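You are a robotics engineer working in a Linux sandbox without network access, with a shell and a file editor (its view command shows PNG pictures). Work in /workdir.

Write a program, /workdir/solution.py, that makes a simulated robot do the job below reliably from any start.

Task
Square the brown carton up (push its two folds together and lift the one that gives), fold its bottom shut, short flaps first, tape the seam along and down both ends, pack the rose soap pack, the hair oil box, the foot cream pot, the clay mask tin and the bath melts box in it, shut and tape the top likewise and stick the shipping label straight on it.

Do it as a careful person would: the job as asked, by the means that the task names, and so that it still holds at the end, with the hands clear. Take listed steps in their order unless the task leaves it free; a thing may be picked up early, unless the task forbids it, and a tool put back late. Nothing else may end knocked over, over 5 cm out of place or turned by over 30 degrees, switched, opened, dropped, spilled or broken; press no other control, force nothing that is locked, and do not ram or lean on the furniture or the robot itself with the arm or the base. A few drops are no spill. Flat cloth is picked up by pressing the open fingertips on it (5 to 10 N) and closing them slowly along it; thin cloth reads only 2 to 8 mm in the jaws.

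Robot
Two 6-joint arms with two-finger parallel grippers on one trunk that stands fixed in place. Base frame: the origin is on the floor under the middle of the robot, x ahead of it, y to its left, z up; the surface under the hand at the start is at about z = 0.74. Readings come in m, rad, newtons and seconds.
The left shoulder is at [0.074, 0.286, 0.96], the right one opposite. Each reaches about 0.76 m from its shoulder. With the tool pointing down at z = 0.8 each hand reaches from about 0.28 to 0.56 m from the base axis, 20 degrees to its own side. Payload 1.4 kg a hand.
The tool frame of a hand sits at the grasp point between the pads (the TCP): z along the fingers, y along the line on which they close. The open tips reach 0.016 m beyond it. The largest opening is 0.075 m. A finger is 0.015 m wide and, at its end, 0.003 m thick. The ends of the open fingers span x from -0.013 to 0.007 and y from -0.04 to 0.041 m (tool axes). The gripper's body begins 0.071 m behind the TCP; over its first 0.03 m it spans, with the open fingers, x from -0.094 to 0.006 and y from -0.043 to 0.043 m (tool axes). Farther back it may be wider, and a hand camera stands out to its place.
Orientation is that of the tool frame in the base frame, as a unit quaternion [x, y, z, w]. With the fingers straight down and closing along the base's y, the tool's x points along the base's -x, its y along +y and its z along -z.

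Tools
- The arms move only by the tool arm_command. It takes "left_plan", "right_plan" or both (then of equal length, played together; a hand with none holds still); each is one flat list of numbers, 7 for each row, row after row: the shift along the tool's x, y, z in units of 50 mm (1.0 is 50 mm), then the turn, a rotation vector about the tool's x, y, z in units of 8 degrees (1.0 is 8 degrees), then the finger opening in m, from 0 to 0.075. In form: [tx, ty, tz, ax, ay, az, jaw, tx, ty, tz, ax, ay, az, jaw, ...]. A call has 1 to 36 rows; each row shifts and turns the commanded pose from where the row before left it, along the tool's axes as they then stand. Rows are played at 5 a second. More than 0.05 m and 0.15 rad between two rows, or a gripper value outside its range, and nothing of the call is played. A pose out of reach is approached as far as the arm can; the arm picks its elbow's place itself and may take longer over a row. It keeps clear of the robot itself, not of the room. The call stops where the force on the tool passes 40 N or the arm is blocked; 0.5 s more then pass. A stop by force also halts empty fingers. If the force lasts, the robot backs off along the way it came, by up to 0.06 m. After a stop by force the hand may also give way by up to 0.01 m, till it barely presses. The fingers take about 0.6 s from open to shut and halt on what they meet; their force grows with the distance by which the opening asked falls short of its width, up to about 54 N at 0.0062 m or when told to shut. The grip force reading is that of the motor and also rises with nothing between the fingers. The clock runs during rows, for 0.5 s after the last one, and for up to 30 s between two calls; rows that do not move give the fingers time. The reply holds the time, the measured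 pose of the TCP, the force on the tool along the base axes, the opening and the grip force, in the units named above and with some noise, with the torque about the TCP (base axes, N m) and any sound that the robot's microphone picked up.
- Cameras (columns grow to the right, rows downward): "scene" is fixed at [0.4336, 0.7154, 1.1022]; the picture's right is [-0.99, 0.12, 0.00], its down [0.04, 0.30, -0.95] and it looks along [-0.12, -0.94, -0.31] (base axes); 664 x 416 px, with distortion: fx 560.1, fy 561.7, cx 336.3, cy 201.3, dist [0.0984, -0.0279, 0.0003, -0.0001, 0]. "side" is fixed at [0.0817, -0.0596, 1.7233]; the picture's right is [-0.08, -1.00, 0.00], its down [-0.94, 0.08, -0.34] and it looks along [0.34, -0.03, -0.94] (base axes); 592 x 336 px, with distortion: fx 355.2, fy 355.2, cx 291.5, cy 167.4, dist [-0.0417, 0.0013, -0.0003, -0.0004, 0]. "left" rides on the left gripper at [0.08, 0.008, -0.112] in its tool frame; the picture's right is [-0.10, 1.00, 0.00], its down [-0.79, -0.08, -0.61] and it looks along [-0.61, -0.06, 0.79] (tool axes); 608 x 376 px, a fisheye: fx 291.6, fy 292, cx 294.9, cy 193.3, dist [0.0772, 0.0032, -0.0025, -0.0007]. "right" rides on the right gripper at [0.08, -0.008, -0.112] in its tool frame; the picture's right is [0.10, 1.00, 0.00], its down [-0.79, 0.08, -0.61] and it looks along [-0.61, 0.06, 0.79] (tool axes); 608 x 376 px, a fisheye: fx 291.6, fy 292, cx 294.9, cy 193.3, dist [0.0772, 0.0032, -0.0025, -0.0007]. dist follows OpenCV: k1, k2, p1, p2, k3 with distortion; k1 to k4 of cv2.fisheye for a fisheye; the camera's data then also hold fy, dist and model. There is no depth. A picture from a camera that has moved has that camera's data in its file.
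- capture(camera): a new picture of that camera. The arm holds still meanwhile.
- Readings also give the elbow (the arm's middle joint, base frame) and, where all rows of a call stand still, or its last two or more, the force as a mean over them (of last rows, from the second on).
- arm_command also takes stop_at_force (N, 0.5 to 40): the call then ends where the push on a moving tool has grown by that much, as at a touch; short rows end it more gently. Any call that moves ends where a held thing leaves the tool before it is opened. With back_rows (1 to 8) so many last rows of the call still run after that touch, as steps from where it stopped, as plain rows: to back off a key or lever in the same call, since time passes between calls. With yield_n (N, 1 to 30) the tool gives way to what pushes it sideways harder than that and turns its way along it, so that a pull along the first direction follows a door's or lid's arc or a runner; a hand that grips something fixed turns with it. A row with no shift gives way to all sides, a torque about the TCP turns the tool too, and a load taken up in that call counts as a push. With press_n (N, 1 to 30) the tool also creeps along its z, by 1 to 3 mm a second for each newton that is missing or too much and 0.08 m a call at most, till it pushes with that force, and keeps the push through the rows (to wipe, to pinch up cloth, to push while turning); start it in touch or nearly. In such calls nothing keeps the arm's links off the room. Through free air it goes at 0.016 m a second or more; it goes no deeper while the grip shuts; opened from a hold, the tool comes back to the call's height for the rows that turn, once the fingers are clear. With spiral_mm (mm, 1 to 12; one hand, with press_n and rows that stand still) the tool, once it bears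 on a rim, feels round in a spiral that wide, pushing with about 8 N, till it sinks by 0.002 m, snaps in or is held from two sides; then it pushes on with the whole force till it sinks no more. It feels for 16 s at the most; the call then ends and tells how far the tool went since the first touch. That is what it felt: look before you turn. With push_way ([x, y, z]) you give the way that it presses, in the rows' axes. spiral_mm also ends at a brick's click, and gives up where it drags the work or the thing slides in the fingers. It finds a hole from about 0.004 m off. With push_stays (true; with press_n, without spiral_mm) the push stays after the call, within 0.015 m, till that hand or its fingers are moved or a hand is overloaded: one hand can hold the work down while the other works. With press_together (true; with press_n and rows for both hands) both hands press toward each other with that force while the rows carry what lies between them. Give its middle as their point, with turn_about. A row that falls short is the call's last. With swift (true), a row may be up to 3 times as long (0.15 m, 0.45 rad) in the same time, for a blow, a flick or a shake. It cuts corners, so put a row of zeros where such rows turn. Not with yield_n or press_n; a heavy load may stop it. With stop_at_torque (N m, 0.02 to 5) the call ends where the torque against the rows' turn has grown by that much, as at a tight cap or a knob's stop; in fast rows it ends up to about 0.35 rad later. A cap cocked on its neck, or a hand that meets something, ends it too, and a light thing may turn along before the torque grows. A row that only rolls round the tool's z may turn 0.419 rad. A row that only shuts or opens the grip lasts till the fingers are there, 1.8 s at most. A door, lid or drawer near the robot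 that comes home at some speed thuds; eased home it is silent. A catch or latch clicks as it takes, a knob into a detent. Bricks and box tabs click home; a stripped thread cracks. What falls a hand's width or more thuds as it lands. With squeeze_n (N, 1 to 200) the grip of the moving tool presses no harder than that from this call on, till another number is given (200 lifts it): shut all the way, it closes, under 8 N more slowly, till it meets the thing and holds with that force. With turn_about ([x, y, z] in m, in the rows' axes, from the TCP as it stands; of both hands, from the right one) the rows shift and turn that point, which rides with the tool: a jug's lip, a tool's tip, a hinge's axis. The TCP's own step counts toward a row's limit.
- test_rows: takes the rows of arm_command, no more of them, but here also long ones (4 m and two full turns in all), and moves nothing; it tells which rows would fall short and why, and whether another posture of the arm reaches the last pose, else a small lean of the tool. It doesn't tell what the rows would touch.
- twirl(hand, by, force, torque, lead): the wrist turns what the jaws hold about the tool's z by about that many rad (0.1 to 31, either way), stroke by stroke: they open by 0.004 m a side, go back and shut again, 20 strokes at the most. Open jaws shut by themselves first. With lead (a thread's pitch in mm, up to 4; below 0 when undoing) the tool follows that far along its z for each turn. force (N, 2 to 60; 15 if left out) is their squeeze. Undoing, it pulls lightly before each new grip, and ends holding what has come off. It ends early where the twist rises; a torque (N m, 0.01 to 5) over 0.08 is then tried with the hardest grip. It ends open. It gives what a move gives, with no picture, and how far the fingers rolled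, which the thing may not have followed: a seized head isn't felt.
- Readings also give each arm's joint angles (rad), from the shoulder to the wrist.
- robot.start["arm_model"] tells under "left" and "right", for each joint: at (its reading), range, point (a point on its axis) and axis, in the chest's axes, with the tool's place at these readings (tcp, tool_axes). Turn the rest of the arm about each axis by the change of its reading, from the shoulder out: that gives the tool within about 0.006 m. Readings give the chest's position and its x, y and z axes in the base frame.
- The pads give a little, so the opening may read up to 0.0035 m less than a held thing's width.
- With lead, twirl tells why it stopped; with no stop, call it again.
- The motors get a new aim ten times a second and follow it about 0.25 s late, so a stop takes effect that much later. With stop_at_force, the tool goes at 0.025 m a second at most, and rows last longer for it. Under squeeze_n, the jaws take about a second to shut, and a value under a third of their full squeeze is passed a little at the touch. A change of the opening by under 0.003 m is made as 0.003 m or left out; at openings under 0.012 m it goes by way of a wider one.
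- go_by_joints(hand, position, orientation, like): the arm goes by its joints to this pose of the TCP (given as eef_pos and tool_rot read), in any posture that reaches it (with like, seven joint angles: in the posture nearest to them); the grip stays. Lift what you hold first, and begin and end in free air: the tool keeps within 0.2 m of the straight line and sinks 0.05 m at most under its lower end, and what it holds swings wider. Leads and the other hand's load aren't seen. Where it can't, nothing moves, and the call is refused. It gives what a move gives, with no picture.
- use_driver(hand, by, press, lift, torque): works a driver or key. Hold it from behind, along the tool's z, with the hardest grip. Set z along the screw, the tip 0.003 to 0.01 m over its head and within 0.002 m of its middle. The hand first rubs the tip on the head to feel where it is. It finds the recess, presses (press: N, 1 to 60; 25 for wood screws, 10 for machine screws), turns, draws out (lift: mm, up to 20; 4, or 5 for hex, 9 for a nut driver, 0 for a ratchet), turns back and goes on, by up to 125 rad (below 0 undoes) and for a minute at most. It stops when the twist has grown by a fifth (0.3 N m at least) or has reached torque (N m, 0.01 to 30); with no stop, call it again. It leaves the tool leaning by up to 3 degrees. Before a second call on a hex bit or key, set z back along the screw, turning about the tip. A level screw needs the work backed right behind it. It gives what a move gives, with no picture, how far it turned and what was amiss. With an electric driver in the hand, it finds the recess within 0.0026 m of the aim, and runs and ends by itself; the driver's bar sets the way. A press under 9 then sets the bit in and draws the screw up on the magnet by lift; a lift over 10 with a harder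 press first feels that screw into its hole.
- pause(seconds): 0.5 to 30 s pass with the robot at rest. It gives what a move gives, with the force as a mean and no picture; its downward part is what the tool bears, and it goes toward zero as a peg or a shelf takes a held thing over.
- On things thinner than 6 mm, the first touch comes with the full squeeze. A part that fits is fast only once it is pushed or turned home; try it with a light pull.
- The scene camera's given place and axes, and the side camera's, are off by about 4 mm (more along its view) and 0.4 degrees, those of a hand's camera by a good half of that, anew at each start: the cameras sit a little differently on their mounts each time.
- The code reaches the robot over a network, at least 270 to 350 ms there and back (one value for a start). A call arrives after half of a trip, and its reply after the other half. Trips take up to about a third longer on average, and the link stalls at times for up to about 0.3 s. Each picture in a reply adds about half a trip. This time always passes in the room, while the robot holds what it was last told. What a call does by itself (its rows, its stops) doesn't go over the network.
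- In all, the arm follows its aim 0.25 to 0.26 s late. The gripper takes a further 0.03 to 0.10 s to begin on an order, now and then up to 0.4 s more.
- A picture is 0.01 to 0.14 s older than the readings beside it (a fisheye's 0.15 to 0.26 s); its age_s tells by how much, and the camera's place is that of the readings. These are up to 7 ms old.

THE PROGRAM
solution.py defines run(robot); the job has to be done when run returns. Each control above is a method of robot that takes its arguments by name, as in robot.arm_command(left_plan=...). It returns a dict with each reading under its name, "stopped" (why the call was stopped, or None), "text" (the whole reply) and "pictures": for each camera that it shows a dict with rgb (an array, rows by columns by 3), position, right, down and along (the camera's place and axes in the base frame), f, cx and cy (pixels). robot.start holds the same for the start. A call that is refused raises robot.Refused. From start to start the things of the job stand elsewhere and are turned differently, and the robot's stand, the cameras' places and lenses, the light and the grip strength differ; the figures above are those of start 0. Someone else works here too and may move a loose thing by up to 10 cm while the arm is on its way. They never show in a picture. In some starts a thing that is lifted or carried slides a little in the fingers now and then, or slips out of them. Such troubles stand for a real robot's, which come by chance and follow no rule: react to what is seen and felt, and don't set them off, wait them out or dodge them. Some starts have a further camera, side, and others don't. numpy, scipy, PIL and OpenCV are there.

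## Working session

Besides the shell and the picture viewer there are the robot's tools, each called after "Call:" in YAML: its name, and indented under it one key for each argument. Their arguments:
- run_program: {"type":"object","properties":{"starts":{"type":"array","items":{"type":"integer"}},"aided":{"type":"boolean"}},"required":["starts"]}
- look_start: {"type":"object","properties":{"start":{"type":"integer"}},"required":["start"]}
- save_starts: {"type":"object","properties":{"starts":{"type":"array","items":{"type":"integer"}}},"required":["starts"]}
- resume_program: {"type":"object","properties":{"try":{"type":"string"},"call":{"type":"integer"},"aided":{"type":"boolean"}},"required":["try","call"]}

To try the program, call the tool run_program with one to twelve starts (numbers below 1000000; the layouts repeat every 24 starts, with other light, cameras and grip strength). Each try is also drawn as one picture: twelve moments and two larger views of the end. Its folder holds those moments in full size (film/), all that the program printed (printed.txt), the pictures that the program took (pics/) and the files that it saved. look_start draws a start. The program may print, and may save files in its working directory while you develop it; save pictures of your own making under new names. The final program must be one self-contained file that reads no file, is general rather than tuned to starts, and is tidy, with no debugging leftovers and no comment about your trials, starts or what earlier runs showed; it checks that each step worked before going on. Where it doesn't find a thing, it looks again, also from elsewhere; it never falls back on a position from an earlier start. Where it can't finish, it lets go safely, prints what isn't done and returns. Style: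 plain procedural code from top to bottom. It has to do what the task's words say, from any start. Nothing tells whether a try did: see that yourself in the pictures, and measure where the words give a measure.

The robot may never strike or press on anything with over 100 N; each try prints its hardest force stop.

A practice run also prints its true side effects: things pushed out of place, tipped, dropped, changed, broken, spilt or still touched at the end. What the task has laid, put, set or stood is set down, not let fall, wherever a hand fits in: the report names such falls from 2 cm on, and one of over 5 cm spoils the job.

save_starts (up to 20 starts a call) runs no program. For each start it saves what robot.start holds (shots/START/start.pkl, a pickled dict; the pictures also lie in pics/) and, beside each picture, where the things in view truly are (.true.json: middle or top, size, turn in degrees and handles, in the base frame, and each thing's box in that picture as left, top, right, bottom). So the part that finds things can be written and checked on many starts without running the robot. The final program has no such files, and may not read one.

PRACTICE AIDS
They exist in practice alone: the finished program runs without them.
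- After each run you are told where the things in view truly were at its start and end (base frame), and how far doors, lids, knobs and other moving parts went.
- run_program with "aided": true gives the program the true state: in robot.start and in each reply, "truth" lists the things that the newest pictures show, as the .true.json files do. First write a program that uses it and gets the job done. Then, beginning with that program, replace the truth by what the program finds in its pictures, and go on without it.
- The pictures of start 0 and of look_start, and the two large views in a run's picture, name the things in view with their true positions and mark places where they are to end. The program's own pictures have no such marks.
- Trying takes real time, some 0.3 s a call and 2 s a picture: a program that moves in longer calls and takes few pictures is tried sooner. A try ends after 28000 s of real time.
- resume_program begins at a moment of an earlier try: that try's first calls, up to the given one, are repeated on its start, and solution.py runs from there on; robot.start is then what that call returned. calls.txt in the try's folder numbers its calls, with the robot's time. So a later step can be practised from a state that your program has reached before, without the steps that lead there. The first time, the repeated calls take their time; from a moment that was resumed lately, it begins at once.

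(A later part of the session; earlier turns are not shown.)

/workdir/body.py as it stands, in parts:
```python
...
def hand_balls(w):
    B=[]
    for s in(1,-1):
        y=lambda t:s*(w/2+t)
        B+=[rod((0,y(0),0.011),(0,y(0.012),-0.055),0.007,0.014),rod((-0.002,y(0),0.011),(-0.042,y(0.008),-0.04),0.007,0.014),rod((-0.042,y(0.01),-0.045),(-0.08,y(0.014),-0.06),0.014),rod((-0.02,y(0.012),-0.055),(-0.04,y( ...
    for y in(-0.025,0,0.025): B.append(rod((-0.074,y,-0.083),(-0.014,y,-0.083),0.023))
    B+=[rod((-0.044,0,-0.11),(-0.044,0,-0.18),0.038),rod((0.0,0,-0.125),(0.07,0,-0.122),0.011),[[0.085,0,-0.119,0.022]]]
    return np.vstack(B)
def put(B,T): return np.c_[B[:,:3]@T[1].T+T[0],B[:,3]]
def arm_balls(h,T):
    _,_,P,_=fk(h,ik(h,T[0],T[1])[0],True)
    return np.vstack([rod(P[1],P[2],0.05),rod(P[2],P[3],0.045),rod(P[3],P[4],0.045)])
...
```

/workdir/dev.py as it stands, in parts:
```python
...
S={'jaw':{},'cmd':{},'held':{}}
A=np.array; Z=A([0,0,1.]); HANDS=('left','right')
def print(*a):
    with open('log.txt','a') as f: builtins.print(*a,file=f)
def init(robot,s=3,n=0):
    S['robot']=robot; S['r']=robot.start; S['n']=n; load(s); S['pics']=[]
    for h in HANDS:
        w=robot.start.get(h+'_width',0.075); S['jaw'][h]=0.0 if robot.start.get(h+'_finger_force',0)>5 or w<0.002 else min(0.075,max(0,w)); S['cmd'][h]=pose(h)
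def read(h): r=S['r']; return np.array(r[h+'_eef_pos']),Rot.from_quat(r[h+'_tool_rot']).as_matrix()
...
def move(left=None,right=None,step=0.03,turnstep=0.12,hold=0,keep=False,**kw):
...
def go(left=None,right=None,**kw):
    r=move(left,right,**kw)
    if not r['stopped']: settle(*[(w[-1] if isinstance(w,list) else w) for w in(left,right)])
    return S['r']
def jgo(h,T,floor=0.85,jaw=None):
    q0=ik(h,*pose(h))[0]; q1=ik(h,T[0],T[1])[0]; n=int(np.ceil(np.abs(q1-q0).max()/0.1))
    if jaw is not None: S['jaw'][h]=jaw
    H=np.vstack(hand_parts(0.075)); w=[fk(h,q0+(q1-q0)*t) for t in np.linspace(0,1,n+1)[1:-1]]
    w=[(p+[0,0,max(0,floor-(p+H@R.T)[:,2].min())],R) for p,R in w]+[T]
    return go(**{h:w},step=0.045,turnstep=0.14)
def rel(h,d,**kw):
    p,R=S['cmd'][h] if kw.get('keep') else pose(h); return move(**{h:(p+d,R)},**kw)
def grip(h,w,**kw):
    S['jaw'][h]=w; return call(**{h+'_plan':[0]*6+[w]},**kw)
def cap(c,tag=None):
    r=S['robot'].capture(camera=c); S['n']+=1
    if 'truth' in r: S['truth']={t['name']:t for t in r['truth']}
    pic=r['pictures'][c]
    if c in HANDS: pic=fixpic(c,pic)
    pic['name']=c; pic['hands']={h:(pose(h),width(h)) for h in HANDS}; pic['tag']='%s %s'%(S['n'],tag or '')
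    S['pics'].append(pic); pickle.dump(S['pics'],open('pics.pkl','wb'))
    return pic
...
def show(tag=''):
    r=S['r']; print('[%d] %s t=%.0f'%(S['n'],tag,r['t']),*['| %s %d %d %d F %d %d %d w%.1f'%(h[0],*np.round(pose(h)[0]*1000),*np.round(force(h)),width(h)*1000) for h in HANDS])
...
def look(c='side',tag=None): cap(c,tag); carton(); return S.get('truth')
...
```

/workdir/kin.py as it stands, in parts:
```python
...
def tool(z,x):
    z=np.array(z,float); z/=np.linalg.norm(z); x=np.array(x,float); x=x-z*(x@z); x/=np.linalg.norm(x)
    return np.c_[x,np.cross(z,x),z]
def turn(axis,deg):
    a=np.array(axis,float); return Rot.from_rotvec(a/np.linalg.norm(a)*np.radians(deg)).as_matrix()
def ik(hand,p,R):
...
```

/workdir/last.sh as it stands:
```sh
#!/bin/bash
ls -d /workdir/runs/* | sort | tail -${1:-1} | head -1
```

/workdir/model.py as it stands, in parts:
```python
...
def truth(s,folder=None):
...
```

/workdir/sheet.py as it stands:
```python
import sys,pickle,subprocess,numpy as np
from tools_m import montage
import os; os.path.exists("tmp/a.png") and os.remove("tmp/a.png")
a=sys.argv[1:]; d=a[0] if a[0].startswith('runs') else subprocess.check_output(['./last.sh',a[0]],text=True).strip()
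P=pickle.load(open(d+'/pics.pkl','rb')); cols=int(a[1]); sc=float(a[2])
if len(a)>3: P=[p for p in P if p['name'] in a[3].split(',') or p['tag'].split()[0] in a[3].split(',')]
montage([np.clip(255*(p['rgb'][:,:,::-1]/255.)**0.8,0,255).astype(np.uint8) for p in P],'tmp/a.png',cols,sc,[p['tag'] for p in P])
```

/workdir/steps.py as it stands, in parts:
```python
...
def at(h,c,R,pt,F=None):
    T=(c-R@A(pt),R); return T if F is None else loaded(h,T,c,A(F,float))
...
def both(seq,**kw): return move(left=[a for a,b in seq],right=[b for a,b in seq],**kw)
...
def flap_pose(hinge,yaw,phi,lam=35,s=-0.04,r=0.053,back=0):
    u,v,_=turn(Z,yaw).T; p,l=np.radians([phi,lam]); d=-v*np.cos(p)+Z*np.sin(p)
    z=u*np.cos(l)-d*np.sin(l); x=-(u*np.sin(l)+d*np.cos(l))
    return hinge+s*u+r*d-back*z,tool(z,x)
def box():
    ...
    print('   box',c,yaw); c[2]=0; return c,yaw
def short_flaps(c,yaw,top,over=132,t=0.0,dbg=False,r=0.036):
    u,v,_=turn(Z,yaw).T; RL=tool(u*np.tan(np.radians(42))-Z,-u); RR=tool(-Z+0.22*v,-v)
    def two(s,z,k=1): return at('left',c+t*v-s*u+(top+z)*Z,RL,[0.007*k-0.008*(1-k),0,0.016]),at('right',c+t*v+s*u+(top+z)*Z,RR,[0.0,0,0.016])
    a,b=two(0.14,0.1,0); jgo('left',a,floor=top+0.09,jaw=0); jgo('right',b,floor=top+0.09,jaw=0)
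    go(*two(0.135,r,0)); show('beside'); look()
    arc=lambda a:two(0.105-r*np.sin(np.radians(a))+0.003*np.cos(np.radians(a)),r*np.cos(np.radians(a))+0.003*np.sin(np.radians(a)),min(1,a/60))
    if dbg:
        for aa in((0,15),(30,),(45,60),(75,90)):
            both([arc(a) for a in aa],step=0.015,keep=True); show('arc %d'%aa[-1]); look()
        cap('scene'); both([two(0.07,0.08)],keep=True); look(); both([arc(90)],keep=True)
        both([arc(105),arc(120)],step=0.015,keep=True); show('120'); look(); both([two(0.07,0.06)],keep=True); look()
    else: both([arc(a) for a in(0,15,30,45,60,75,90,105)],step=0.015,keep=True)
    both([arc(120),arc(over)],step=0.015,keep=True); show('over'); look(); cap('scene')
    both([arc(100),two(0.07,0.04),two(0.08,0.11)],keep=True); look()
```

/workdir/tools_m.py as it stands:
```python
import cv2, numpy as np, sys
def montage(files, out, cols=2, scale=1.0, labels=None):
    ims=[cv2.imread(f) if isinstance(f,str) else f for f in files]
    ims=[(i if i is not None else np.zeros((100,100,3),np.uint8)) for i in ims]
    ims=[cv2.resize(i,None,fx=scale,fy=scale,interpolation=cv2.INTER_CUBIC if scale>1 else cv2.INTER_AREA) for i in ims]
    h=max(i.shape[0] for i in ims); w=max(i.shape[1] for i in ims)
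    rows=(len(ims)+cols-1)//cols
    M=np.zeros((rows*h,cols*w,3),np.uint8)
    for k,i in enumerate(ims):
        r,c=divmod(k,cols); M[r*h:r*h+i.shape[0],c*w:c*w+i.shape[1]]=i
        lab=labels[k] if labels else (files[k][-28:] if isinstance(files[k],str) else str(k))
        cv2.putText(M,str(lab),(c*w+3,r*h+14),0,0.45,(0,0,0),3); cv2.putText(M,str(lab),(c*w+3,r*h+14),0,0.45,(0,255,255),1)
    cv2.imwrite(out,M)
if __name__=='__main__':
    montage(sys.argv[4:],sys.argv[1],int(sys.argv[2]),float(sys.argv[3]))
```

```bash
cd /workdir; cat >> body.py <<'E'
def plates(c,R,ang={}):
    u,v,w=R.T; out={}
    for n,d,e,off,half,hz in(('l',-u,v,0.1067,0.072,0.044),('r',u,v,0.1067,0.072,0.044),('f',-v,u,0.0767,0.105,0.048),('b',v,u,0.0767,0.105,0.048)):
        out[n+'W']=(c+off*d,np.array([e,w,d]),np.array([half+0.003,hz,0.0018]))
        for k,s in(('B',-1),('T',1)):
            a=np.radians(ang.get(n+k,0)); f=s*w*np.cos(a)-d*np.sin(a)
            out[n+k]=(c+off*d+s*hz*w+0.0375*f,np.array([e,f,np.cross(e,f)]),np.array([half,0.0375,0.0018]))
    return out
def boxgap(B,box):
    q=np.abs((B[:,:3]-box[0])@box[1].T)-box[2]
    return (np.linalg.norm(np.maximum(q,0),axis=1)+np.minimum(q.max(1),0)-B[:,3]).min()
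BAR=(np.array([0,0,0.78]),np.eye(3),np.array([0.15,0.45,0.10]))
def hand_only(h,T,w): return np.vstack([put(hand_balls(w),T),arm_balls(h,T)[-6:]])
E
grep -n "th 90\|th 75\|th 105" -A1 runs/020_start3/log.txt; cat > tmp/f2.py <<'E'
import sys; sys.path.insert(0,'/workdir')
from kin import *; from body import *
from model import truth
import itertools
Z=np.array([0,0,1.])
def path(c,yaw,head0,head1,lean,roll,z):
    u,v,_=turn(Z,yaw).T; hg=c-0.1067*u-0.044*v+z*Z; out=[]
    for a,r in((-25,0.06),(0,0.06),(45,0.06),(90,0.055),(135,0.045)):
        b=np.radians(a); hd=turn(Z,head0+(head1-head0)*np.clip((a-45)/90,0,1))@u; l=np.radians(lean)
        R=tool(hd*np.sin(l)-Z*np.cos(l),np.cross(Z,hd))@turn(Z,roll)
        out.append((a,(hg+r*(-v*np.cos(b)+u*np.sin(b))-0.018*R[:,2],R)))
    return out
res={}
for prm in itertools.product((25,40),(50,60),(50,60,70),(-20,0,20),(0.785,0.80,0.815)):
    w=[]
    for s in(3,13,15,17,23,22,6,0,21,19):
        c=truth(s)['brown carton']; yaw=c['yaw']; u,v,_=turn(Z,yaw).T; c=np.array([*c['centre'][:2],0])+0.015*u; m=[]
        for a,T in path(c,yaw,*prm):
            P=plates(c+0.8185*Z,np.c_[u,Z,v],{'lB':max(a,0)}); B=hand_only('left',T,0)
            out=B[(B[:,:3]-c)@u<-0.13]
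            m.append([ik('left',*T)[1]/10,min(boxgap(B,P[k]) for k in P if k!='lB'),boxgap(B,BAR),(out[:,2]-out[:,3]).min()-0.78])
        w.append(np.min(m,0))
    res[prm]=np.min(w,0),np.argmin(w,0)
for k in sorted(res,key=lambda k:-res[k][0].min())[:8]: print(k,np.round(res[k][0],3),res[k][1])
E
python3 tmp/f2.py
```

```text
38:[42] th 75 t=51 | l 348 14 756 F 0 -1 5 w0.0 | r 358 -210 905 F -1 -8 8 w75.1
39-   carton [0.38, -0.105, 0.747] -87.0 2 bB=0 fB=0 lB=0 rB=0 lT=0 bW=106 lW=73 rW=73
40:[44] th 90 t=53 | l 348 14 756 F -1 1 5 w0.0 | r 351 -173 903 F 0 -2 7 w75.1
41-   carton [0.378, -0.106, 0.743] -88.0 1 bB=0 fB=0 lB=0 rB=0 lT=0 bW=85 lW=94 rW=94
42:[49] th 105 t=59 | l 300 179 912 F 0 -1 -2 w0.0 | r 350 -141 897 F -2 -1 7 w75.1
43-   carton [0.378, -0.105, 0.742] -88.0 0 bB=0 fB=0 lB=0 rB=0 bT=0 rT=0 bW=71 rW=108
(25, 50, 50, -20, 0.815) [ 0.026 -0.026 -0.037  0.032] [0 0 7 0]
(25, 60, 50, -20, 0.815) [ 0.017 -0.026 -0.037  0.032] [5 0 7 0]
(40, 50, 50, -20, 0.815) [ 0.026 -0.026 -0.037  0.032] [8 0 7 0]
(40, 60, 50, -20, 0.815) [ 0.017 -0.026 -0.037  0.032] [5 0 7 0]
(25, 50, 50, 0, 0.815) [-0.003 -0.038 -0.042  0.032] [4 0 1 0]
(25, 60, 50, 0, 0.815) [-0.003 -0.038 -0.042  0.032] [4 0 1 0]
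(40, 50, 50, 0, 0.815) [ 0.021 -0.038 -0.042  0.032] [8 0 1 0]
(40, 60, 50, 0, 0.815) [ 0.021 -0.038 -0.042  0.032] [5 0 1 0]
```

```bash
cd /workdir; cat > solution.py <<'E'
import sys; sys.path.insert(0,'/workdir')
from steps import *
def run(robot):
    init(robot,n=128); c,yaw=box(); u,v,_=turn(Z,yaw).T; c=A(S['truth']['brown carton']['centre'])*[1,1,0]+0.0767*v; top=0.908; t=-0.03
    h2=c-0.0767*v+0.912*Z
    go(left=[flap_pose(h2,yaw,90,back=0.08)+(0.04,),flap_pose(h2,yaw,90)]); grip('left',0); show('pinch'); look()
    RR=tool(-Z+0.3*v+0.1*u,-v)
    def R1(s,z,t=t): return at('right',c+t*v+s*u+(top+z)*Z,RR,[0,0,0.016])
    def arc(a,r): b=np.radians(a); return R1(0.1067-r*np.sin(b)+0.003*np.cos(b),r*np.cos(b)+0.003*np.sin(b),t+0.025*np.clip(a/45-1,0,1))
    jgo('right',R1(0.145,0.085),floor=0.99,jaw=0); go(right=R1(0.14,0.058)); show(); look()
    for aa in((0,15),(30,),(45,),(60,),(75,90)):
        move(right=[arc(a,0.058) for a in aa],step=0.015,keep=True); show('arc %d'%aa[-1]); look()
    cap('right'); up=R1(0.06,0.07,-0.005); move(right=up,keep=True); look()
    move(right=[arc(90,0.05),arc(105,0.045),arc(120,0.045)],step=0.015,keep=True); show('120'); look(); move(right=up,keep=True); look()
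    move(right=[arc(120,0.045),arc(135,0.045)],step=0.015,keep=True); show('135'); look(); cap('scene'); move(right=up,keep=True); look()
    move(right=[arc(120,0.045),arc(135,0.045),arc(148,0.045)],step=0.015,keep=True); show('148'); look(); move(right=up,keep=True); look(); cap('right')
E
```

```text
(no output)
```

Call:
resume_program:
  try: "runs/027_start3"
  call: 128
  aided: true

```text
start 3: the program ran to its end; ended at 200 s after 40 calls; force stops 1, the hardest at 40 N; side effects: order carton right bottom is still touched; order carton front bottom is still touched; picture: runs/032_start3/film.png
truly, at the start (base frame, m): brown carton middle [0.375, -0.105, 0.742], turned -90.0 degrees; rose soap pack middle [0.257, 0.204, 0.754], turned 66.0 degrees; brown carton inside top [0.333, -0.105, 0.818], turned -90.0 degrees; hair oil box middle [0.394, 0.24, 0.757], turned -119.0 degrees; foot cream pot middle [0.347, 0.14, 0.759], turned 87.0 degrees; clay mask tin middle [0.451, 0.057, 0.754], turned 37.0 degrees; bath melts box middle [0.544, 0.042, 0.758], turned -46.0 degrees; shipping label middle [0.522, 0.182, 0.815], turned -78.0 degrees; purple face cloth middle [0.302, 0.435, 0.768], its own corners [[0.325, 0.547, 0.743], [0.36, 0.43, 0.745], [0.268, 0.32, 0.743], [0.366, 0.452, 0.786]], 21% lying open; brown carton left bottom flap middle [0.293, -0.075, 0.748], turned to 0.0 degrees (shut 90.0, open 0.0); brown carton front bottom flap middle [0.289, -0.105, 0.742], turned to 0.0 degrees (shut 90.0, open 0.0); brown carton left wall middle [0.375, -0.075, 0.748], turned to 2.0 degrees (shut 90.0, open 0.0); brown carton back bottom flap middle [0.289, -0.255, 0.751], turned to 0.0 degrees (shut 90.0, open 0.0);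 brown carton left top flap middle [0.457, -0.075, 0.748], turned to 0.0 degrees (shut 90.0, open 0.0); brown carton back wall middle [0.375, -0.255, 0.751], turned to 178.0 degrees (shut 90.0, open 0.0); brown carton front top flap middle [0.461, -0.105, 0.742], turned to 0.0 degrees (shut 90.0, open 0.0)
truly, at the end (base frame, m): brown carton middle [0.316, -0.169, 0.864], turned -57.0 degrees; rose soap pack middle [0.257, 0.204, 0.754], turned 66.0 degrees; brown carton inside top [0.381, -0.128, 0.906], turned -57.0 degrees; hair oil box middle [0.394, 0.24, 0.757], turned -119.0 degrees; foot cream pot middle [0.347, 0.14, 0.759], turned 87.0 degrees; clay mask tin middle [0.451, 0.057, 0.754], turned 37.0 degrees; bath melts box middle [0.544, 0.042, 0.758], turned -46.0 degrees; shipping label middle [0.522, 0.182, 0.815], turned -78.0 degrees; brown carton front bottom flap middle [0.315, -0.17, 0.95], turned to -2.0 degrees (shut 90.0, open 0.0); brown carton right bottom flap middle [0.42, -0.196, 0.944], turned to 21.5 degrees (shut 90.0, open 0.0); brown carton left bottom flap middle [0.314, -0.026, 0.946], turned to 0.0 degrees (shut 90.0, open 0.0); brown carton right wall middle [0.43, -0.206, 0.864], turned to 101.4 degrees (shut 90.0, open 0.0); brown carton back bottom flap middle [0.432, -0.06, 0.95], turned to -9.2 degrees (shut 90.0, open 0.0); brown carton left wall middle [0.314, -0.026, 0.864], turned to 101.4 degrees (shut 90.0, open 0.0); brown carton back wall middle [0.427, -0.063, 0.864], turned to 78.6 degrees (shut 90.0, open 0.0); brown carton front top flap middle [0.316, -0.17, 0.778], turned to -0.8 degrees (shut 90.0, open 0.0)
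truly, parts that move: brown carton left bottom flap turns from 90 (shut) to 0 (open) degrees: 0 at the start, 0 to 0 on the way, 0 at the end; brown carton front bottom flap turns from 90 (shut) to 0 (open) degrees: 0 at the start, -2.8 to 0.2 on the way, -2 at the end; brown carton left wall turns from 90 (shut) to 0 (open) degrees: 2 at the start, 2 to 101.4 on the way, 101.4 at the end; brown carton back bottom flap turns from 90 (shut) to 0 (open) degrees: 0 at the start, -9.2 to 0 on the way, -9.2 at the end; brown carton left top flap turns from 90 (shut) to 0 (open) degrees: 0 at the start, 0 to 0 on the way, -0 at the end; brown carton back wall turns from 90 (shut) to 0 (open) degrees: 178 at the start, 78.6 to 178 on the way, 78.6 at the end; brown carton front top flap turns from 90 (shut) to 0 (open) degrees: 0 at the start, -1.3 to 0.5 on the way, -0.8 at the end; brown carton right bottom flap turns from 90 (shut) to 0 (open) degrees: -0 at the start, -0 to 36.7 on the way, 21.5 at the end
```

```bash
cd /workdir; cat $(./last.sh)/log.txt; python3 sheet.py 1 3 0.8 scene,left,right
```

```text
   carton [0.314, -0.174, 0.864] -58.0 90 bB=-8 fB=0 lB=0 rB=0 lT=0 bW=95 lW=84
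   box [ 0.383 -0.139  0.864] -58.0
[133] pinch t=163 | l 294 -142 966 F 0 -1 0 w2.6 | r 300 -450 980 F 0 0 0 w75.1
   carton [0.313, -0.175, 0.864] -58.0 90 bB=-9 fB=0 lB=0 rB=0 fT=0 bW=96 lW=84 rW=84
[140]  t=171 | l 294 -141 966 F 0 0 0 w2.6 | r 427 -270 982 F 3 1 0 w0.0
   carton [0.313, -0.175, 0.864] -58.0 90 bB=-9 fB=0 lB=0 rB=0 fT=0 bW=96 lW=83 rW=83
[142] arc 15 t=173 | l 294 -141 966 F -1 0 -1 w2.6 | r 405 -234 982 F 5 -2 2 w0.0
   carton [0.313, -0.175, 0.864] -58.0 90 bB=-9 fB=0 lB=0 rB=8 fT=0 bW=90 lW=89 rW=89
[144] arc 30 t=175 | l 294 -141 966 F -1 0 0 w2.6 | r 399 -225 980 F 4 -2 4 w0.0
   carton [0.313, -0.175, 0.864] -58.0 90 bB=-9 fB=0 lB=0 rB=16 fT=0 bW=90 lW=89 rW=89
[146] arc 45 t=177 | l 294 -141 966 F -2 1 0 w2.6 | r 396 -219 971 F 5 -4 3 w0.0
   carton [0.313, -0.175, 0.864] -58.0 90 bB=-9 fB=0 lB=0 rB=24 fT=0 bW=90 lW=89 rW=89
[148] arc 60 t=179 | l 295 -141 966 F -2 2 1 w2.6 | r 399 -211 963 F 2 -6 6 w0.0
   carton [0.315, -0.174, 0.864] -57.0 90 bB=-9 fB=0 lB=0 rB=27 rT=0 bW=83 lW=96 rW=96
[150] arc 90 t=181 | l 296 -140 965 F -2 4 1 w2.6 | r 416 -204 941 F 3 -9 13 w0.0
   carton [0.316, -0.172, 0.864] -57.0 90 bB=-9 fB=-1 lB=0 rB=35 rT=0 bW=84 lW=95 rW=95
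   carton [0.317, -0.172, 0.864] -56.0 90 bB=-9 fB=0 lB=0 rB=18 fT=-1 bW=80 lW=99 rW=99
[155] 120 t=186 | l 297 -138 965 F -4 1 2 w2.6 | r 433 -204 921 F 5 -5 19 w0.0
   carton [0.319, -0.17, 0.864] -56.0 90 bB=-9 fB=-2 lB=0 rB=36 rT=0 bW=82 lW=97 rW=97
   carton [0.316, -0.171, 0.865] -57.0 90 bB=-9 fB=-1 lB=0 rB=19 fT=-1 bW=80 lW=99 rW=99
[159] 135 t=191 | l 297 -137 965 F -2 -1 0 w2.6 | r 430 -207 915 F 1 2 30 w0.0
   carton [0.318, -0.168, 0.864] -57.0 90 bB=-9 fB=-2 lB=0 rB=36 rT=0 bW=82 lW=97 rW=97
   carton [0.315, -0.171, 0.864] -57.0 90 bB=-9 fB=0 lB=0 rB=20 fT=-1 bW=81 lW=98 rW=98
   STOPPED stopped in row 9 (right hand): the force on the tool passed its limit at 40 N (the reading
[164] 148 t=197 | l 296 -137 965 F -2 1 2 w2.6 | r 436 -209 924 F -2 -3 3 w0.3
   carton [0.317, -0.168, 0.864] -57.0 90 bB=-9 fB=-2 lB=0 rB=36 rT=0 bW=82 lW=97 rW=97
   carton [0.316, -0.169, 0.864] -57.0 90 bB=-9 fB=-2 lB=0 rB=21 fT=0 bW=78 lW=101 rW=101
```

```bash
cd /workdir; cat > solution.py <<'E'
import sys; sys.path.insert(0,'/workdir')
from steps import *
def run(robot):
    init(robot,n=121); yaw=-58; u,v,_=turn(Z,yaw).T; top=0.908
    h2=A([0.452,-0.107,0.912]); c=h2*[1,1,0]-0.0767*v
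    RR=tool(-Z+0.45*v,-v)
    def pin(dev=0,up=0):
        Q=turn(Z,dev); return c+0.1067*u+0.0767*v+Q@(-0.0767*v)+(top+0.055+up)*Z,Q@RR
    jgo('right',pin(0,0.06),floor=0.995,jaw=0.05); go(right=pin()); grip('right',0); show('pinch'); look()
    move(right=pin(8),keep=True); show('over'); look(); go(right=pin(0)); show('square'); look()
    grip('left',0.03); go(left=flap_pose(h2,yaw,90,back=0.08)); show('free'); look()
    RL=tool(u-Z,-u)
    def L1(s,z,k=1): return at('left',c-s*u+(top+z)*Z,RL,[0.007*k-0.008*(1-k),0,0.016])
    def arc(a,r): b=np.radians(a); return L1(0.1067-r*np.sin(b)+0.003*np.cos(b),r*np.cos(b)+0.003*np.sin(b),np.clip(a/45-0.5,0,1))
    go(left=[L1(0.15,0.1,0)+(0,),L1(0.13,0.06,0)]); show(); look()
    for aa in((0,15),(30,),(45,),(60,),(75,90)):
        move(left=[arc(a,0.06) for a in aa],step=0.015,keep=True); show('arc %d'%aa[-1]); look()
    cap('left'); up=L1(0.07,0.07); move(left=up,keep=True); look()
    move(left=[arc(90,0.05),arc(105,0.05),arc(120,0.05)],step=0.015,keep=True); show('120'); look(); cap('scene'); move(left=up,keep=True); look(); cap('left')
E
```

```text
(no output)
```

Call:
resume_program:
  try: "runs/027_start3"
  call: 121
  aided: true

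```text
start 3: the program ran to its end; ended at 192 s after 41 calls; force stops 0; side effects: order carton right bottom is still touched; picture: runs/033_start3/film.png
truly, at the start (base frame, m): brown carton middle [0.375, -0.105, 0.742], turned -90.0 degrees; rose soap pack middle [0.257, 0.204, 0.754], turned 66.0 degrees; brown carton inside top [0.333, -0.105, 0.818], turned -90.0 degrees; hair oil box middle [0.394, 0.24, 0.757], turned -119.0 degrees; foot cream pot middle [0.347, 0.14, 0.759], turned 87.0 degrees; clay mask tin middle [0.451, 0.057, 0.754], turned 37.0 degrees; bath melts box middle [0.544, 0.042, 0.758], turned -46.0 degrees; shipping label middle [0.522, 0.182, 0.815], turned -78.0 degrees; purple face cloth middle [0.302, 0.435, 0.768], its own corners [[0.325, 0.547, 0.743], [0.36, 0.43, 0.745], [0.268, 0.32, 0.743], [0.366, 0.452, 0.786]], 21% lying open; brown carton left bottom flap middle [0.293, -0.075, 0.748], turned to 0.0 degrees (shut 90.0, open 0.0); brown carton front bottom flap middle [0.289, -0.105, 0.742], turned to 0.0 degrees (shut 90.0, open 0.0); brown carton left wall middle [0.375, -0.075, 0.748], turned to 2.0 degrees (shut 90.0, open 0.0); brown carton back bottom flap middle [0.289, -0.255, 0.751], turned to 0.0 degrees (shut 90.0, open 0.0); brown carton left top flap middle [0.457, -0.075, 0.748], turned to 0.0 degrees (shut 90.0, open 0.0); brown carton back wall middle [0.375, -0.255, 0.751], turned to 178.0 degrees (shut 90.0, open 0.0); brown carton front top flap middle [0.461, -0.105, 0.742], turned to 0.0 degrees (shut 90.0, open 0.0)
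truly, at the end (base frame, m): brown carton middle [0.317, -0.203, 0.866], turned -59.0 degrees; rose soap pack middle [0.257, 0.204, 0.754], turned 66.0 degrees; brown carton inside top [0.383, -0.164, 0.908], turned -59.0 degrees; hair oil box middle [0.394, 0.24, 0.757], turned -119.0 degrees; foot cream pot middle [0.347, 0.14, 0.759], turned 87.0 degrees; clay mask tin middle [0.451, 0.057, 0.754], turned 37.0 degrees; bath melts box middle [0.544, 0.042, 0.758], turned -46.0 degrees; shipping label middle [0.522, 0.182, 0.815], turned -78.0 degrees; brown carton right bottom flap middle [0.438, -0.255, 0.949], turned to 1.6 degrees (shut 90.0, open 0.0); brown carton left bottom flap middle [0.344, -0.099, 0.932], turned to 53.2 degrees (shut 90.0, open 0.0); brown carton right wall middle [0.438, -0.257, 0.866], turned to 89.2 degrees (shut 90.0, open 0.0); brown carton back bottom flap middle [0.455, -0.122, 0.951], turned to -8.7 degrees (shut 90.0, open 0.0); brown carton front bottom flap middle [0.317, -0.202, 0.952], turned to 0.2 degrees (shut 90.0, open 0.0); brown carton left wall middle [0.329, -0.073, 0.864], turned to 89.2 degrees (shut 90.0, open 0.0); brown carton back wall middle [0.45, -0.126, 0.865], turned to 90.8 degrees (shut 90.0, open 0.0); brown carton right top flap middle [0.438, -0.258, 0.784], turned to 0.0 degrees (shut 90.0, open 0.0)
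truly, parts that move: brown carton left bottom flap turns from 90 (shut) to 0 (open) degrees: 0 at the start, 0 to 100.3 on the way, 53.2 at the end; brown carton front bottom flap turns from 90 (shut) to 0 (open) degrees: 0 at the start, 0 to 0.2 on the way, 0.2 at the end; brown carton left wall turns from 90 (shut) to 0 (open) degrees: 2 at the start, 2 to 97.2 on the way, 89.2 at the end; brown carton back bottom flap turns from 90 (shut) to 0 (open) degrees: 0 at the start, -8.7 to 0 on the way, -8.7 at the end; brown carton left top flap turns from 90 (shut) to 0 (open) degrees: 0 at the start, 0 to 0 on the way, -0 at the end; brown carton back wall turns from 90 (shut) to 0 (open) degrees: 178 at the start, 82.8 to 178 on the way, 90.8 at the end; brown carton front top flap turns from 90 (shut) to 0 (open) degrees: 0 at the start, 0 to 0 on the way, 0 at the end; brown carton right bottom flap turns from 90 (shut) to 0 (open) degrees: -0 at the start, -1 to 4.5 on the way, 1.6 at the end
```

```bash
cd /workdir; cat $(./last.sh)/log.txt; python3 sheet.py 1 3 0.8 scene,left,right
```

```text
[127] pinch t=158 | l 431 -75 966 F -1 1 0 w3.5 | r 447 -235 964 F 0 1 0 w2.6
   carton [0.32, -0.192, 0.864] -58.0 88 bB=-2 fB=0 lB=0 rB=0 rT=0 bW=89 lW=90 rW=90
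[129] over t=160 | l 432 -75 967 F 1 0 1 w3.5 | r 454 -242 966 F -4 1 -2 w2.6
   carton [0.334, -0.208, 0.865] -58.0 88 bB=-2 fB=0 lB=0 rB=0 rT=0 bW=82 lW=97 rW=97
[133] square t=164 | l 430 -73 964 F 0 -1 0 w3.5 | r 444 -236 963 F -4 1 -2 w2.6
   carton [0.317, -0.19, 0.865] -59.0 89 bB=-2 fB=0 lB=0 rB=0 rT=0 bW=89 lW=91 rW=91
[138] free t=169 | l 395 -17 1010 F 0 0 -1 w29.6 | r 442 -241 963 F -1 1 -1 w2.6
   carton [0.314, -0.195, 0.865] -60.0 90 bB=-8 fB=0 lB=0 rB=0 rT=0 bW=89 lW=90 rW=90
[142]  t=174 | l 312 -26 975 F 2 -2 -1 w0.0 | r 442 -241 963 F -2 0 -1 w2.6
   carton [0.314, -0.195, 0.865] -60.0 90 bB=-8 fB=0 lB=0 rB=0 rT=0 bW=89 lW=90 rW=90
[144] arc 15 t=176 | l 330 -51 974 F -3 5 -1 w0.0 | r 442 -245 963 F -1 -1 -1 w2.6
   carton [0.316, -0.202, 0.867] -61.0 91 bB=-8 fB=0 lB=5 rB=1 rT=0 bW=89 lW=90 rW=90
[146] arc 30 t=178 | l 336 -62 967 F -3 6 0 w0.0 | r 445 -250 963 F 1 -3 -1 w2.6
   carton [0.319, -0.208, 0.867] -61.0 91 bB=-8 fB=0 lB=10 rB=3 rT=0 bW=89 lW=90 rW=90
[148] arc 45 t=179 | l 344 -72 959 F -5 9 1 w0.0 | r 449 -254 964 F 0 -5 -2 w2.6
   carton [0.325, -0.214, 0.867] -61.0 91 bB=-8 fB=0 lB=18 rB=4 lT=0 bW=90 lW=89 rW=89
[150] arc 60 t=181 | l 350 -83 952 F -4 8 2 w0.0 | r 449 -254 964 F 0 -3 -2 w2.6
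   carton [0.325, -0.214, 0.867] -60.0 91 bB=-8 fB=0 lB=37 rB=4 lT=0 bW=90 lW=89 rW=89
[152] arc 90 t=183 | l 359 -98 931 F -2 4 6 w0.0 | r 450 -254 964 F 1 -4 -2 w2.6
   carton [0.325, -0.214, 0.866] -60.0 90 bB=-8 fB=0 lB=81 rB=4 lT=0 bW=90 lW=89 rW=89
   carton [0.317, -0.204, 0.866] -59.0 90 bB=-8 fB=0 lB=42 rB=1 rT=0 bW=90 lW=89 rW=89
[157] 120 t=188 | l 361 -99 916 F 0 0 4 w0.0 | r 445 -245 963 F -1 0 -1 w2.6
   carton [0.317, -0.203, 0.866] -59.0 90 bB=-8 fB=0 lB=100 rB=1 lT=0 bW=90 lW=89 rW=89
   carton [0.317, -0.203, 0.866] -59.0 90 bB=-8 fB=0 lB=53 rB=1 rT=0 bW=90 lW=89 rW=89
```

```bash
cd /workdir; tail -1 runs/033_start3/calls.txt; cat > solution.py <<'E'
import sys; sys.path.insert(0,'/workdir')
from steps import *
def run(robot):
    init(robot,n=169); yaw=-59; u,v,_=turn(Z,yaw).T; top=0.908; c=A([0.3835,-0.165,0])
    RL=tool(0.6*u-Z,-u)
    def L1(s,z,F=None): return at('left',c-s*u+(top+z)*Z,RL,[0.007,0,0.016],F)
    def arc(a,r,F=4): b=np.radians(a); return L1(0.1067-r*np.sin(b)+0.003*np.cos(b),r*np.cos(b)+0.003*np.sin(b),F*(u*np.cos(b)-Z*np.sin(b)))
    up=L1(0.065,0.06); go(left=up)
    def pause(t): S['r']=robot.pause(seconds=t); S['n']+=1
    move(left=[arc(90,0.05),arc(100,0.05)],step=0.015,keep=True); show('100'); look(); pause(10); look(); move(left=up,keep=True); look(); pause(10); look()
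    for a in(120,135,150):
        move(left=[arc(90,0.05),arc(110,0.05),arc(a,0.05)],step=0.015,keep=True); show('%d'%a); look('left'); move(left=[arc(90,0.05,0),up],keep=True); look()
E
```

```text
162 192.0 s capture
```

Call:
resume_program:
  try: "runs/033_start3"
  call: 162
  aided: true

```text
start 3: the program ran to its end; ended at 239 s after 23 calls; force stops 0; side effects: order carton right bottom is still touched; picture: runs/034_start3/film.png
truly, at the start (base frame, m): brown carton middle [0.375, -0.105, 0.742], turned -90.0 degrees; rose soap pack middle [0.257, 0.204, 0.754], turned 66.0 degrees; brown carton inside top [0.333, -0.105, 0.818], turned -90.0 degrees; hair oil box middle [0.394, 0.24, 0.757], turned -119.0 degrees; foot cream pot middle [0.347, 0.14, 0.759], turned 87.0 degrees; clay mask tin middle [0.451, 0.057, 0.754], turned 37.0 degrees; bath melts box middle [0.544, 0.042, 0.758], turned -46.0 degrees; shipping label middle [0.522, 0.182, 0.815], turned -78.0 degrees; purple face cloth middle [0.302, 0.435, 0.768], its own corners [[0.325, 0.547, 0.743], [0.36, 0.43, 0.745], [0.268, 0.32, 0.743], [0.366, 0.452, 0.786]], 21% lying open; brown carton left bottom flap middle [0.293, -0.075, 0.748], turned to 0.0 degrees (shut 90.0, open 0.0); brown carton front bottom flap middle [0.289, -0.105, 0.742], turned to 0.0 degrees (shut 90.0, open 0.0); brown carton left wall middle [0.375, -0.075, 0.748], turned to 2.0 degrees (shut 90.0, open 0.0); brown carton back bottom flap middle [0.289, -0.255, 0.751], turned to 0.0 degrees (shut 90.0, open 0.0); brown carton left top flap middle [0.457, -0.075, 0.748], turned to 0.0 degrees (shut 90.0, open 0.0); brown carton back wall middle [0.375, -0.255, 0.751], turned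 to 178.0 degrees (shut 90.0, open 0.0); brown carton front top flap middle [0.461, -0.105, 0.742], turned to 0.0 degrees (shut 90.0, open 0.0)
truly, at the end (base frame, m): brown carton middle [0.31, -0.195, 0.865], turned -59.0 degrees; rose soap pack middle [0.257, 0.204, 0.754], turned 66.0 degrees; brown carton inside top [0.376, -0.155, 0.907], turned -59.0 degrees; hair oil box middle [0.394, 0.24, 0.757], turned -119.0 degrees; foot cream pot middle [0.347, 0.14, 0.759], turned 87.0 degrees; clay mask tin middle [0.451, 0.057, 0.754], turned 37.0 degrees; bath melts box middle [0.544, 0.042, 0.758], turned -46.0 degrees; shipping label middle [0.522, 0.182, 0.815], turned -78.0 degrees; brown carton right bottom flap middle [0.433, -0.247, 0.948], turned to -0.2 degrees (shut 90.0, open 0.0); brown carton left bottom flap middle [0.341, -0.098, 0.913], turned to 83.9 degrees (shut 90.0, open 0.0); brown carton right wall middle [0.432, -0.248, 0.865], turned to 88.9 degrees (shut 90.0, open 0.0); brown carton front bottom flap middle [0.311, -0.195, 0.952], turned to 0.2 degrees (shut 90.0, open 0.0); brown carton back bottom flap middle [0.448, -0.114, 0.95], turned to -8.7 degrees (shut 90.0, open 0.0); brown carton left wall middle [0.321, -0.065, 0.865], turned to 88.9 degrees (shut 90.0, open 0.0); brown carton back wall middle [0.443, -0.118, 0.864], turned to 91.1 degrees (shut 90.0, open 0.0); brown carton right top flap middle [0.432, -0.249, 0.783], turned to 0.0 degrees (shut 90.0, open 0.0)
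truly, parts that move: brown carton left bottom flap turns from 90 (shut) to 0 (open) degrees: 0 at the start, 0 to 152.3 on the way, 83.9 at the end; brown carton front bottom flap turns from 90 (shut) to 0 (open) degrees: 0 at the start, 0 to 0.2 on the way, 0.2 at the end; brown carton left wall turns from 90 (shut) to 0 (open) degrees: 2 at the start, 2 to 97.2 on the way, 88.9 at the end; brown carton back bottom flap turns from 90 (shut) to 0 (open) degrees: 0 at the start, -8.7 to 0 on the way, -8.7 at the end; brown carton left top flap turns from 90 (shut) to 0 (open) degrees: 0 at the start, 0 to 0 on the way, -0 at the end; brown carton back wall turns from 90 (shut) to 0 (open) degrees: 178 at the start, 82.8 to 178 on the way, 91.1 at the end; brown carton front top flap turns from 90 (shut) to 0 (open) degrees: 0 at the start, 0 to 0.3 on the way, 0.3 at the end; brown carton right bottom flap turns from 90 (shut) to 0 (open) degrees: -0 at the start, -1 to 4.5 on the way, -0.2 at the end
```

```bash
cd /workdir; cat $(./last.sh)/log.txt; python3 sheet.py 1 3 0.8 scene,left,right
```

```text
[173] 100 t=198 | l 350 -107 914 F 1 -1 4 w0.0 | r 445 -245 963 F -1 0 0 w2.6
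   carton [0.317, -0.203, 0.866] -59.0 90 bB=-8 fB=0 lB=106 rB=1 fT=0 lT=0 bW=90 lW=89 rW=89
   carton [0.317, -0.203, 0.866] -59.0 90 bB=-8 fB=0 lB=107 rB=1 fT=0 lT=0 bW=90 lW=89 rW=89
   carton [0.317, -0.203, 0.866] -59.0 90 bB=-8 fB=0 lB=63 rB=1 rT=0 bW=90 lW=89 rW=89
   carton [0.317, -0.203, 0.865] -59.0 90 bB=-8 fB=0 lB=63 rB=1 rT=0 bW=90 lW=89 rW=89
[181] 120 t=226 | l 347 -101 892 F 1 -2 1 w0.0 | r 444 -242 963 F 0 0 -1 w2.6
   carton [0.315, -0.199, 0.865] -59.0 90 bB=-8 fB=0 lB=128 rB=0 lT=0 bW=91 lW=88 rW=88
   carton [0.315, -0.199, 0.865] -59.0 90 bB=-8 fB=0 lB=70 rB=0 rT=0 bW=91 lW=88 rW=88
[185] 135 t=231 | l 342 -93 881 F 3 -5 1 w0.0 | r 442 -240 963 F -1 0 -1 w2.6
   carton [0.312, -0.196, 0.865] -58.0 90 bB=-8 fB=0 lB=141 rB=0 fT=0 lT=0 bW=91 lW=88 rW=88
   carton [0.312, -0.196, 0.865] -58.0 90 bB=-8 fB=0 lB=77 rB=0 lT=0 rT=0 bW=91 lW=88 rW=88
[189] 150 t=236 | l 335 -85 873 F 3 -5 2 w0.0 | r 441 -240 963 F 0 1 2 w2.6
   carton [0.311, -0.195, 0.865] -58.0 90 bB=-8 fB=0 lB=152 rB=0 fT=0 lT=0 bW=91 lW=88 rW=88
   carton [0.31, -0.195, 0.866] -59.0 90 bB=-8 fB=0 lB=83 rB=0 lT=0 rT=0 bW=91 lW=88 rW=88
```

```bash
cd /workdir; tail -1 runs/034_start3/calls.txt; python3 - <<'E'
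s=open('steps.py').read(); i=s.index('def short_flaps')
s=s[:i]+'''def pause(t): S['r']=S['robot'].pause(seconds=t); S['n']+=1
def fold(h,hinge,d,R,pt,a,r,F=0,side=0*Z):
    b=np.radians(a); n=d*np.cos(b)-Z*np.sin(b)
    return at(h,hinge+side+r*(d*np.sin(b)+Z*np.cos(b))-0.003*n,R,pt,F*n)
def right_flap(c,yaw,top):
    u,v,_=turn(Z,yaw).T; RL=tool(1.1*u-Z,-u); RR=tool(-Z+0.3*v,-v); hg=c+0.1067*u+top*Z
    stop=lambda g,z=0,F=None:at('left',c-(0.1085+g)*u+(top-0.012+z)*Z,RL,[-0.008,0,0.016],F)
    go(left=[stop(0.02,0.08)+(0.05,),stop(0.01)]); move(left=stop(0),keep=True); show('stop')
    go(right=[at('right',hg+0.04*u+0.095*Z,RR,[0,0,0.016])+(0,),at('right',hg+0.025*u+0.06*Z,RR,[0,0,0.016])])
    for aa in(((0,1),(15,4)),((30,5),(45,5)),((60,5),(75,5),(90,4))):
        move(right=[fold('right',hg,-u,RR,[0,0,0.016],a,0.06,F) for a,F in aa],left=[stop(0,0,F*np.cos(np.radians(a))*u) for a,F in aa],step=0.015,keep=True); show('arc %d'%aa[-1][0]); look()
    RR=tool(-Z+0.18*v,-v)
    move(right=[fold('right',hg,-u,RR,[0,0,0.016],a,0.042,4,0.01*v) for a in(105,120,135)],step=0.015,keep=True); show('deep'); look('right')
    move(right=[fold('right',hg,-u,RR,[0,0,0.016],90,0.04),at('right',hg-0.04*u+0.1*Z,RR,[0,0,0.016])],left=[stop(0.02),stop(0.03,0.09)],keep=True); look()
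def long_flaps(c,yaw,top):
    u,v,_=turn(Z,yaw).T; RL=tool(1.2*u-Z,-u); RR=tool(-Z+0.9*v,-v); hl,hr=c+0.0767*v+top*Z,c-0.0767*v+top*Z
    def two(a,r,F):
        k=np.clip(a/30-1,0,2)/2
        return fold('left',hl,-v,RL,[0.007*k,0,0.016],a,r,F,(0.008-0.05*k)*u),fold('right',hr,v,RR,[0.007*k-0.008*(1-k),0,0.016],a,r,F,0.045*k*u)
    a,b=two(-30,0.07,0)
    jgo('left',(a[0]+0.04*Z,a[1]),floor=top+0.085,jaw=0); jgo('right',(b[0]+0.04*Z,b[1]),floor=top+0.085,jaw=0); go(*two(-25,0.065,0)); show('beside'); look()
    for aa in(((0,2),(15,5)),((30,6),),((45,6),),((60,6),),((75,7),),((90,8),)):
        both([two(a,0.06,F) for a,F in aa],step=0.015,keep=True); show('arc %d'%aa[-1][0]); look()
    cap('scene'); cap('left')
    return two
'''
open('steps.py','w').write(s)
E
cat > solution.py <<'E'
import sys; sys.path.insert(0,'/workdir')
from steps import *
def run(robot):
    init(robot,n=185); yaw=-59; c=A([0.3765,-0.1565,0])
    grip('right',0.03); rel('right',0.05*Z); c,yaw=box()
    right_flap(c,yaw,0.908); c,yaw=box()
    two=long_flaps(c,yaw,0.912); pause(20); show(); both([two(60,0.06,0),two(40,0.07,0),two(20,0.09,0)],keep=True); look(); cap('scene')
E
```

```text
185 239.1 s capture
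```

Call:
resume_program:
  try: "runs/034_start3"
  call: 185
  aided: true

```text
start 3: the program ran to its end; ended at 313 s after 48 calls; force stops 1, the hardest at 42 N; side effects: order carton front bottom is still touched; order carton back bottom is still touched; order carton does not stay where it was left; picture: runs/035_start3/film.png
truly, at the start (base frame, m): brown carton middle [0.375, -0.105, 0.742], turned -90.0 degrees; rose soap pack middle [0.257, 0.204, 0.754], turned 66.0 degrees; brown carton inside top [0.333, -0.105, 0.818], turned -90.0 degrees; hair oil box middle [0.394, 0.24, 0.757], turned -119.0 degrees; foot cream pot middle [0.347, 0.14, 0.759], turned 87.0 degrees; clay mask tin middle [0.451, 0.057, 0.754], turned 37.0 degrees; bath melts box middle [0.544, 0.042, 0.758], turned -46.0 degrees; shipping label middle [0.522, 0.182, 0.815], turned -78.0 degrees; purple face cloth middle [0.302, 0.435, 0.768], its own corners [[0.325, 0.547, 0.743], [0.36, 0.43, 0.745], [0.268, 0.32, 0.743], [0.366, 0.452, 0.786]], 21% lying open; brown carton left bottom flap middle [0.293, -0.075, 0.748], turned to 0.0 degrees (shut 90.0, open 0.0); brown carton front bottom flap middle [0.289, -0.105, 0.742], turned to 0.0 degrees (shut 90.0, open 0.0); brown carton left wall middle [0.375, -0.075, 0.748], turned to 2.0 degrees (shut 90.0, open 0.0); brown carton back bottom flap middle [0.289, -0.255, 0.751], turned to 0.0 degrees (shut 90.0, open 0.0); brown carton left top flap middle [0.457, -0.075, 0.748], turned to 0.0 degrees (shut 90.0, open 0.0); brown carton back wall middle [0.375, -0.255, 0.751], turned to 178.0 degrees (shut 90.0, open 0.0); brown carton front top flap middle [0.461, -0.105, 0.742], turned to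 0.0 degrees (shut 90.0, open 0.0)
truly, at the end (base frame, m): brown carton middle [0.334, -0.235, 0.897], turned -57.0 degrees; rose soap pack middle [0.257, 0.204, 0.754], turned 66.0 degrees; brown carton inside top [0.399, -0.189, 0.933], turned -57.0 degrees; hair oil box middle [0.394, 0.24, 0.757], turned -119.0 degrees; foot cream pot middle [0.347, 0.14, 0.759], turned 87.0 degrees; clay mask tin middle [0.451, 0.057, 0.754], turned 37.0 degrees; bath melts box middle [0.544, 0.042, 0.758], turned -46.0 degrees; shipping label middle [0.522, 0.182, 0.815], turned -78.0 degrees; brown carton front bottom flap middle [0.337, -0.224, 0.982], turned to 3.3 degrees (shut 90.0, open 0.0); brown carton back bottom flap middle [0.455, -0.143, 0.971], turned to 10.6 degrees (shut 90.0, open 0.0); brown carton left bottom flap middle [0.361, -0.128, 0.933], turned to 83.6 degrees (shut 90.0, open 0.0); brown carton back wall middle [0.461, -0.148, 0.886], turned to 88.6 degrees (shut 90.0, open 0.0); brown carton right bottom flap middle [0.436, -0.245, 0.956], turned to 67.4 degrees (shut 90.0, open 0.0); brown carton left wall middle [0.339, -0.103, 0.881], turned to 91.4 degrees (shut 90.0, open 0.0); brown carton right wall middle [0.456, -0.281, 0.901], turned to 91.4 degrees (shut 90.0, open 0.0); brown carton front top flap middle [0.332, -0.246, 0.811], turned to -2.8 degrees (shut 90.0, open 0.0)
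truly, parts that move: brown carton left bottom flap turns from 90 (shut) to 0 (open) degrees: 0 at the start, 0 to 152.3 on the way, 83.6 at the end; brown carton front bottom flap turns from 90 (shut) to 0 (open) degrees: 0 at the start, 0 to 7.2 on the way, 3.3 at the end; brown carton left wall turns from 90 (shut) to 0 (open) degrees: 2 at the start, 2 to 91.4 on the way, 91.4 at the end; brown carton back bottom flap turns from 90 (shut) to 0 (open) degrees: 0 at the start, -8.7 to 10.6 on the way, 10.6 at the end; brown carton left top flap turns from 90 (shut) to 0 (open) degrees: 0 at the start, 0 to 1.4 on the way, 1.4 at the end; brown carton back wall turns from 90 (shut) to 0 (open) degrees: 178 at the start, 88.6 to 178 on the way, 88.6 at the end; brown carton front top flap turns from 90 (shut) to 0 (open) degrees: 0 at the start, -14 to 0.4 on the way, -2.8 at the end; brown carton right bottom flap turns from 90 (shut) to 0 (open) degrees: 1.6 at the start, -0.4 to 122.7 on the way, 67.4 at the end
```

```bash
cd /workdir; cat $(./last.sh)/log.txt; python3 sheet.py 1 2 0.8 scene,left,right
```

```text
   carton [0.31, -0.196, 0.864] -59.0 90 bB=-8 fB=0 lB=83 rB=0 lT=0 bW=91 lW=88 rW=88
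   box [ 0.375 -0.156  0.864] -59.0
[192] stop t=248 | l 312 -52 903 F -2 3 0 w49.9 | r 441 -242 1015 F -2 0 -2 w29.6
[196] arc 15 t=253 | l 312 -53 904 F -2 1 0 w49.9 | r 425 -239 984 F 6 -4 2 w0.0
   carton [0.314, -0.202, 0.865] -58.0 90 bB=-8 fB=0 lB=83 rB=15 lT=0 bW=91 lW=88 rW=88
[198] arc 45 t=255 | l 311 -54 904 F -2 4 0 w49.9 | r 407 -216 968 F 5 -3 2 w0.0
   carton [0.312, -0.202, 0.864] -59.0 90 bB=-8 fB=0 lB=83 rB=49 lT=0 bW=91 lW=89 rW=89
[200] arc 90 t=257 | l 312 -52 903 F 0 0 1 w49.9 | r 399 -202 928 F 1 -2 4 w0.0
   carton [0.311, -0.202, 0.864] -59.0 90 bB=-8 fB=0 lB=83 rB=92 lT=0 bW=90 lW=89 rW=89
[202] deep t=259 | l 312 -52 903 F -1 1 0 w49.9 | r 424 -217 899 F -1 2 3 w0.0
   carton [0.327, -0.211, 0.864] -56.0 90 bB=-8 fB=0 lB=83 rB=122 lT=0 bW=92 lW=87 rW=87
   carton [0.33, -0.216, 0.864] -56.0 90 bB=-8 fB=0 lB=83 rB=64 lT=0 bW=92 lW=87 rW=87
   carton [0.33, -0.216, 0.864] -56.0 90 bB=-8 fB=0 lB=83 rB=64 lT=0 bW=92 lW=87 rW=87
   box [ 0.395 -0.174  0.864] -56.0
   CLOSE hands -0.000
[214] beside t=276 | l 483 -112 981 F 5 -5 2 w0.0 | r 297 -244 979 F 0 0 -2 w0.0
   carton [0.33, -0.216, 0.864] -56.0 90 bB=-8 fB=0 lB=83 rB=64 fT=0 bW=92 lW=87 rW=87
[216] arc 15 t=278 | l 452 -134 984 F 9 0 3 w0.0 | r 320 -224 974 F -9 -6 -2 w0.0
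   carton [0.332, -0.228, 0.864] -55.0 90 bB=5 fB=6 lB=83 rB=64 bT=1 fT=0 bW=90 lW=89 rW=89
[218] arc 30 t=280 | l 451 -136 982 F 11 7 6 w0.0 | r 320 -221 965 F -12 -10 7 w0.0
   carton [0.338, -0.228, 0.864] -55.0 90 bB=9 fB=3 lB=83 rB=65 bT=4 fT=-1 bW=88 lW=91 rW=91
   CLOSE hands 0.009
[220] arc 45 t=282 | l 455 -131 982 F 18 5 6 w0.0 | r 328 -217 957 F -20 -8 15 w0.0
   carton [0.345, -0.223, 0.863] -55.0 90 bB=9 fB=4 lB=83 rB=65 bT=10 fT=-7 bW=89 lW=91 rW=91
   CLOSE hands 0.009
[222] arc 60 t=284 | l 454 -126 983 F 22 6 6 w0.0 | r 332 -217 944 F -23 -8 19 w0.0
   carton [0.35, -0.22, 0.863] -54.0 90 bB=8 fB=4 lB=83 rB=65 bT=14 fT=-10 bW=89 lW=90 rW=90
[224] arc 75 t=285 | l 455 -115 981 F 26 6 9 w0.0 | r 340 -217 932 F -25 -7 24 w0.0
   carton [0.359, -0.215, 0.862] -51.0 90 bB=9 fB=4 lB=83 rB=65 fT=-14 lT=0 bW=89 lW=91 rW=91
   STOPPED stopped in row 2 (right hand): the force on the tool passed its limit at 42 N (the reading
[226] arc 90 t=287 | l 466 -106 987 F 0 8 1 w0.0 | r 346 -218 932 F -5 -6 5 w0.0
   carton [0.364, -0.217, 0.864] -47.0 91 bB=6 fB=6 lB=83 rB=66 fT=-6 lT=1 bW=90 lW=89 rW=89
[230]  t=310 | l 467 -106 988 F 1 5 2 w0.0 | r 345 -218 932 F -3 -4 4 w0.0
   CLOSE hands 0.010
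   carton [0.334, -0.235, 0.897] -57.0 94 bB=10 fB=3 lB=83 rB=67 fT=-2 bW=88 lW=91 rW=91
```

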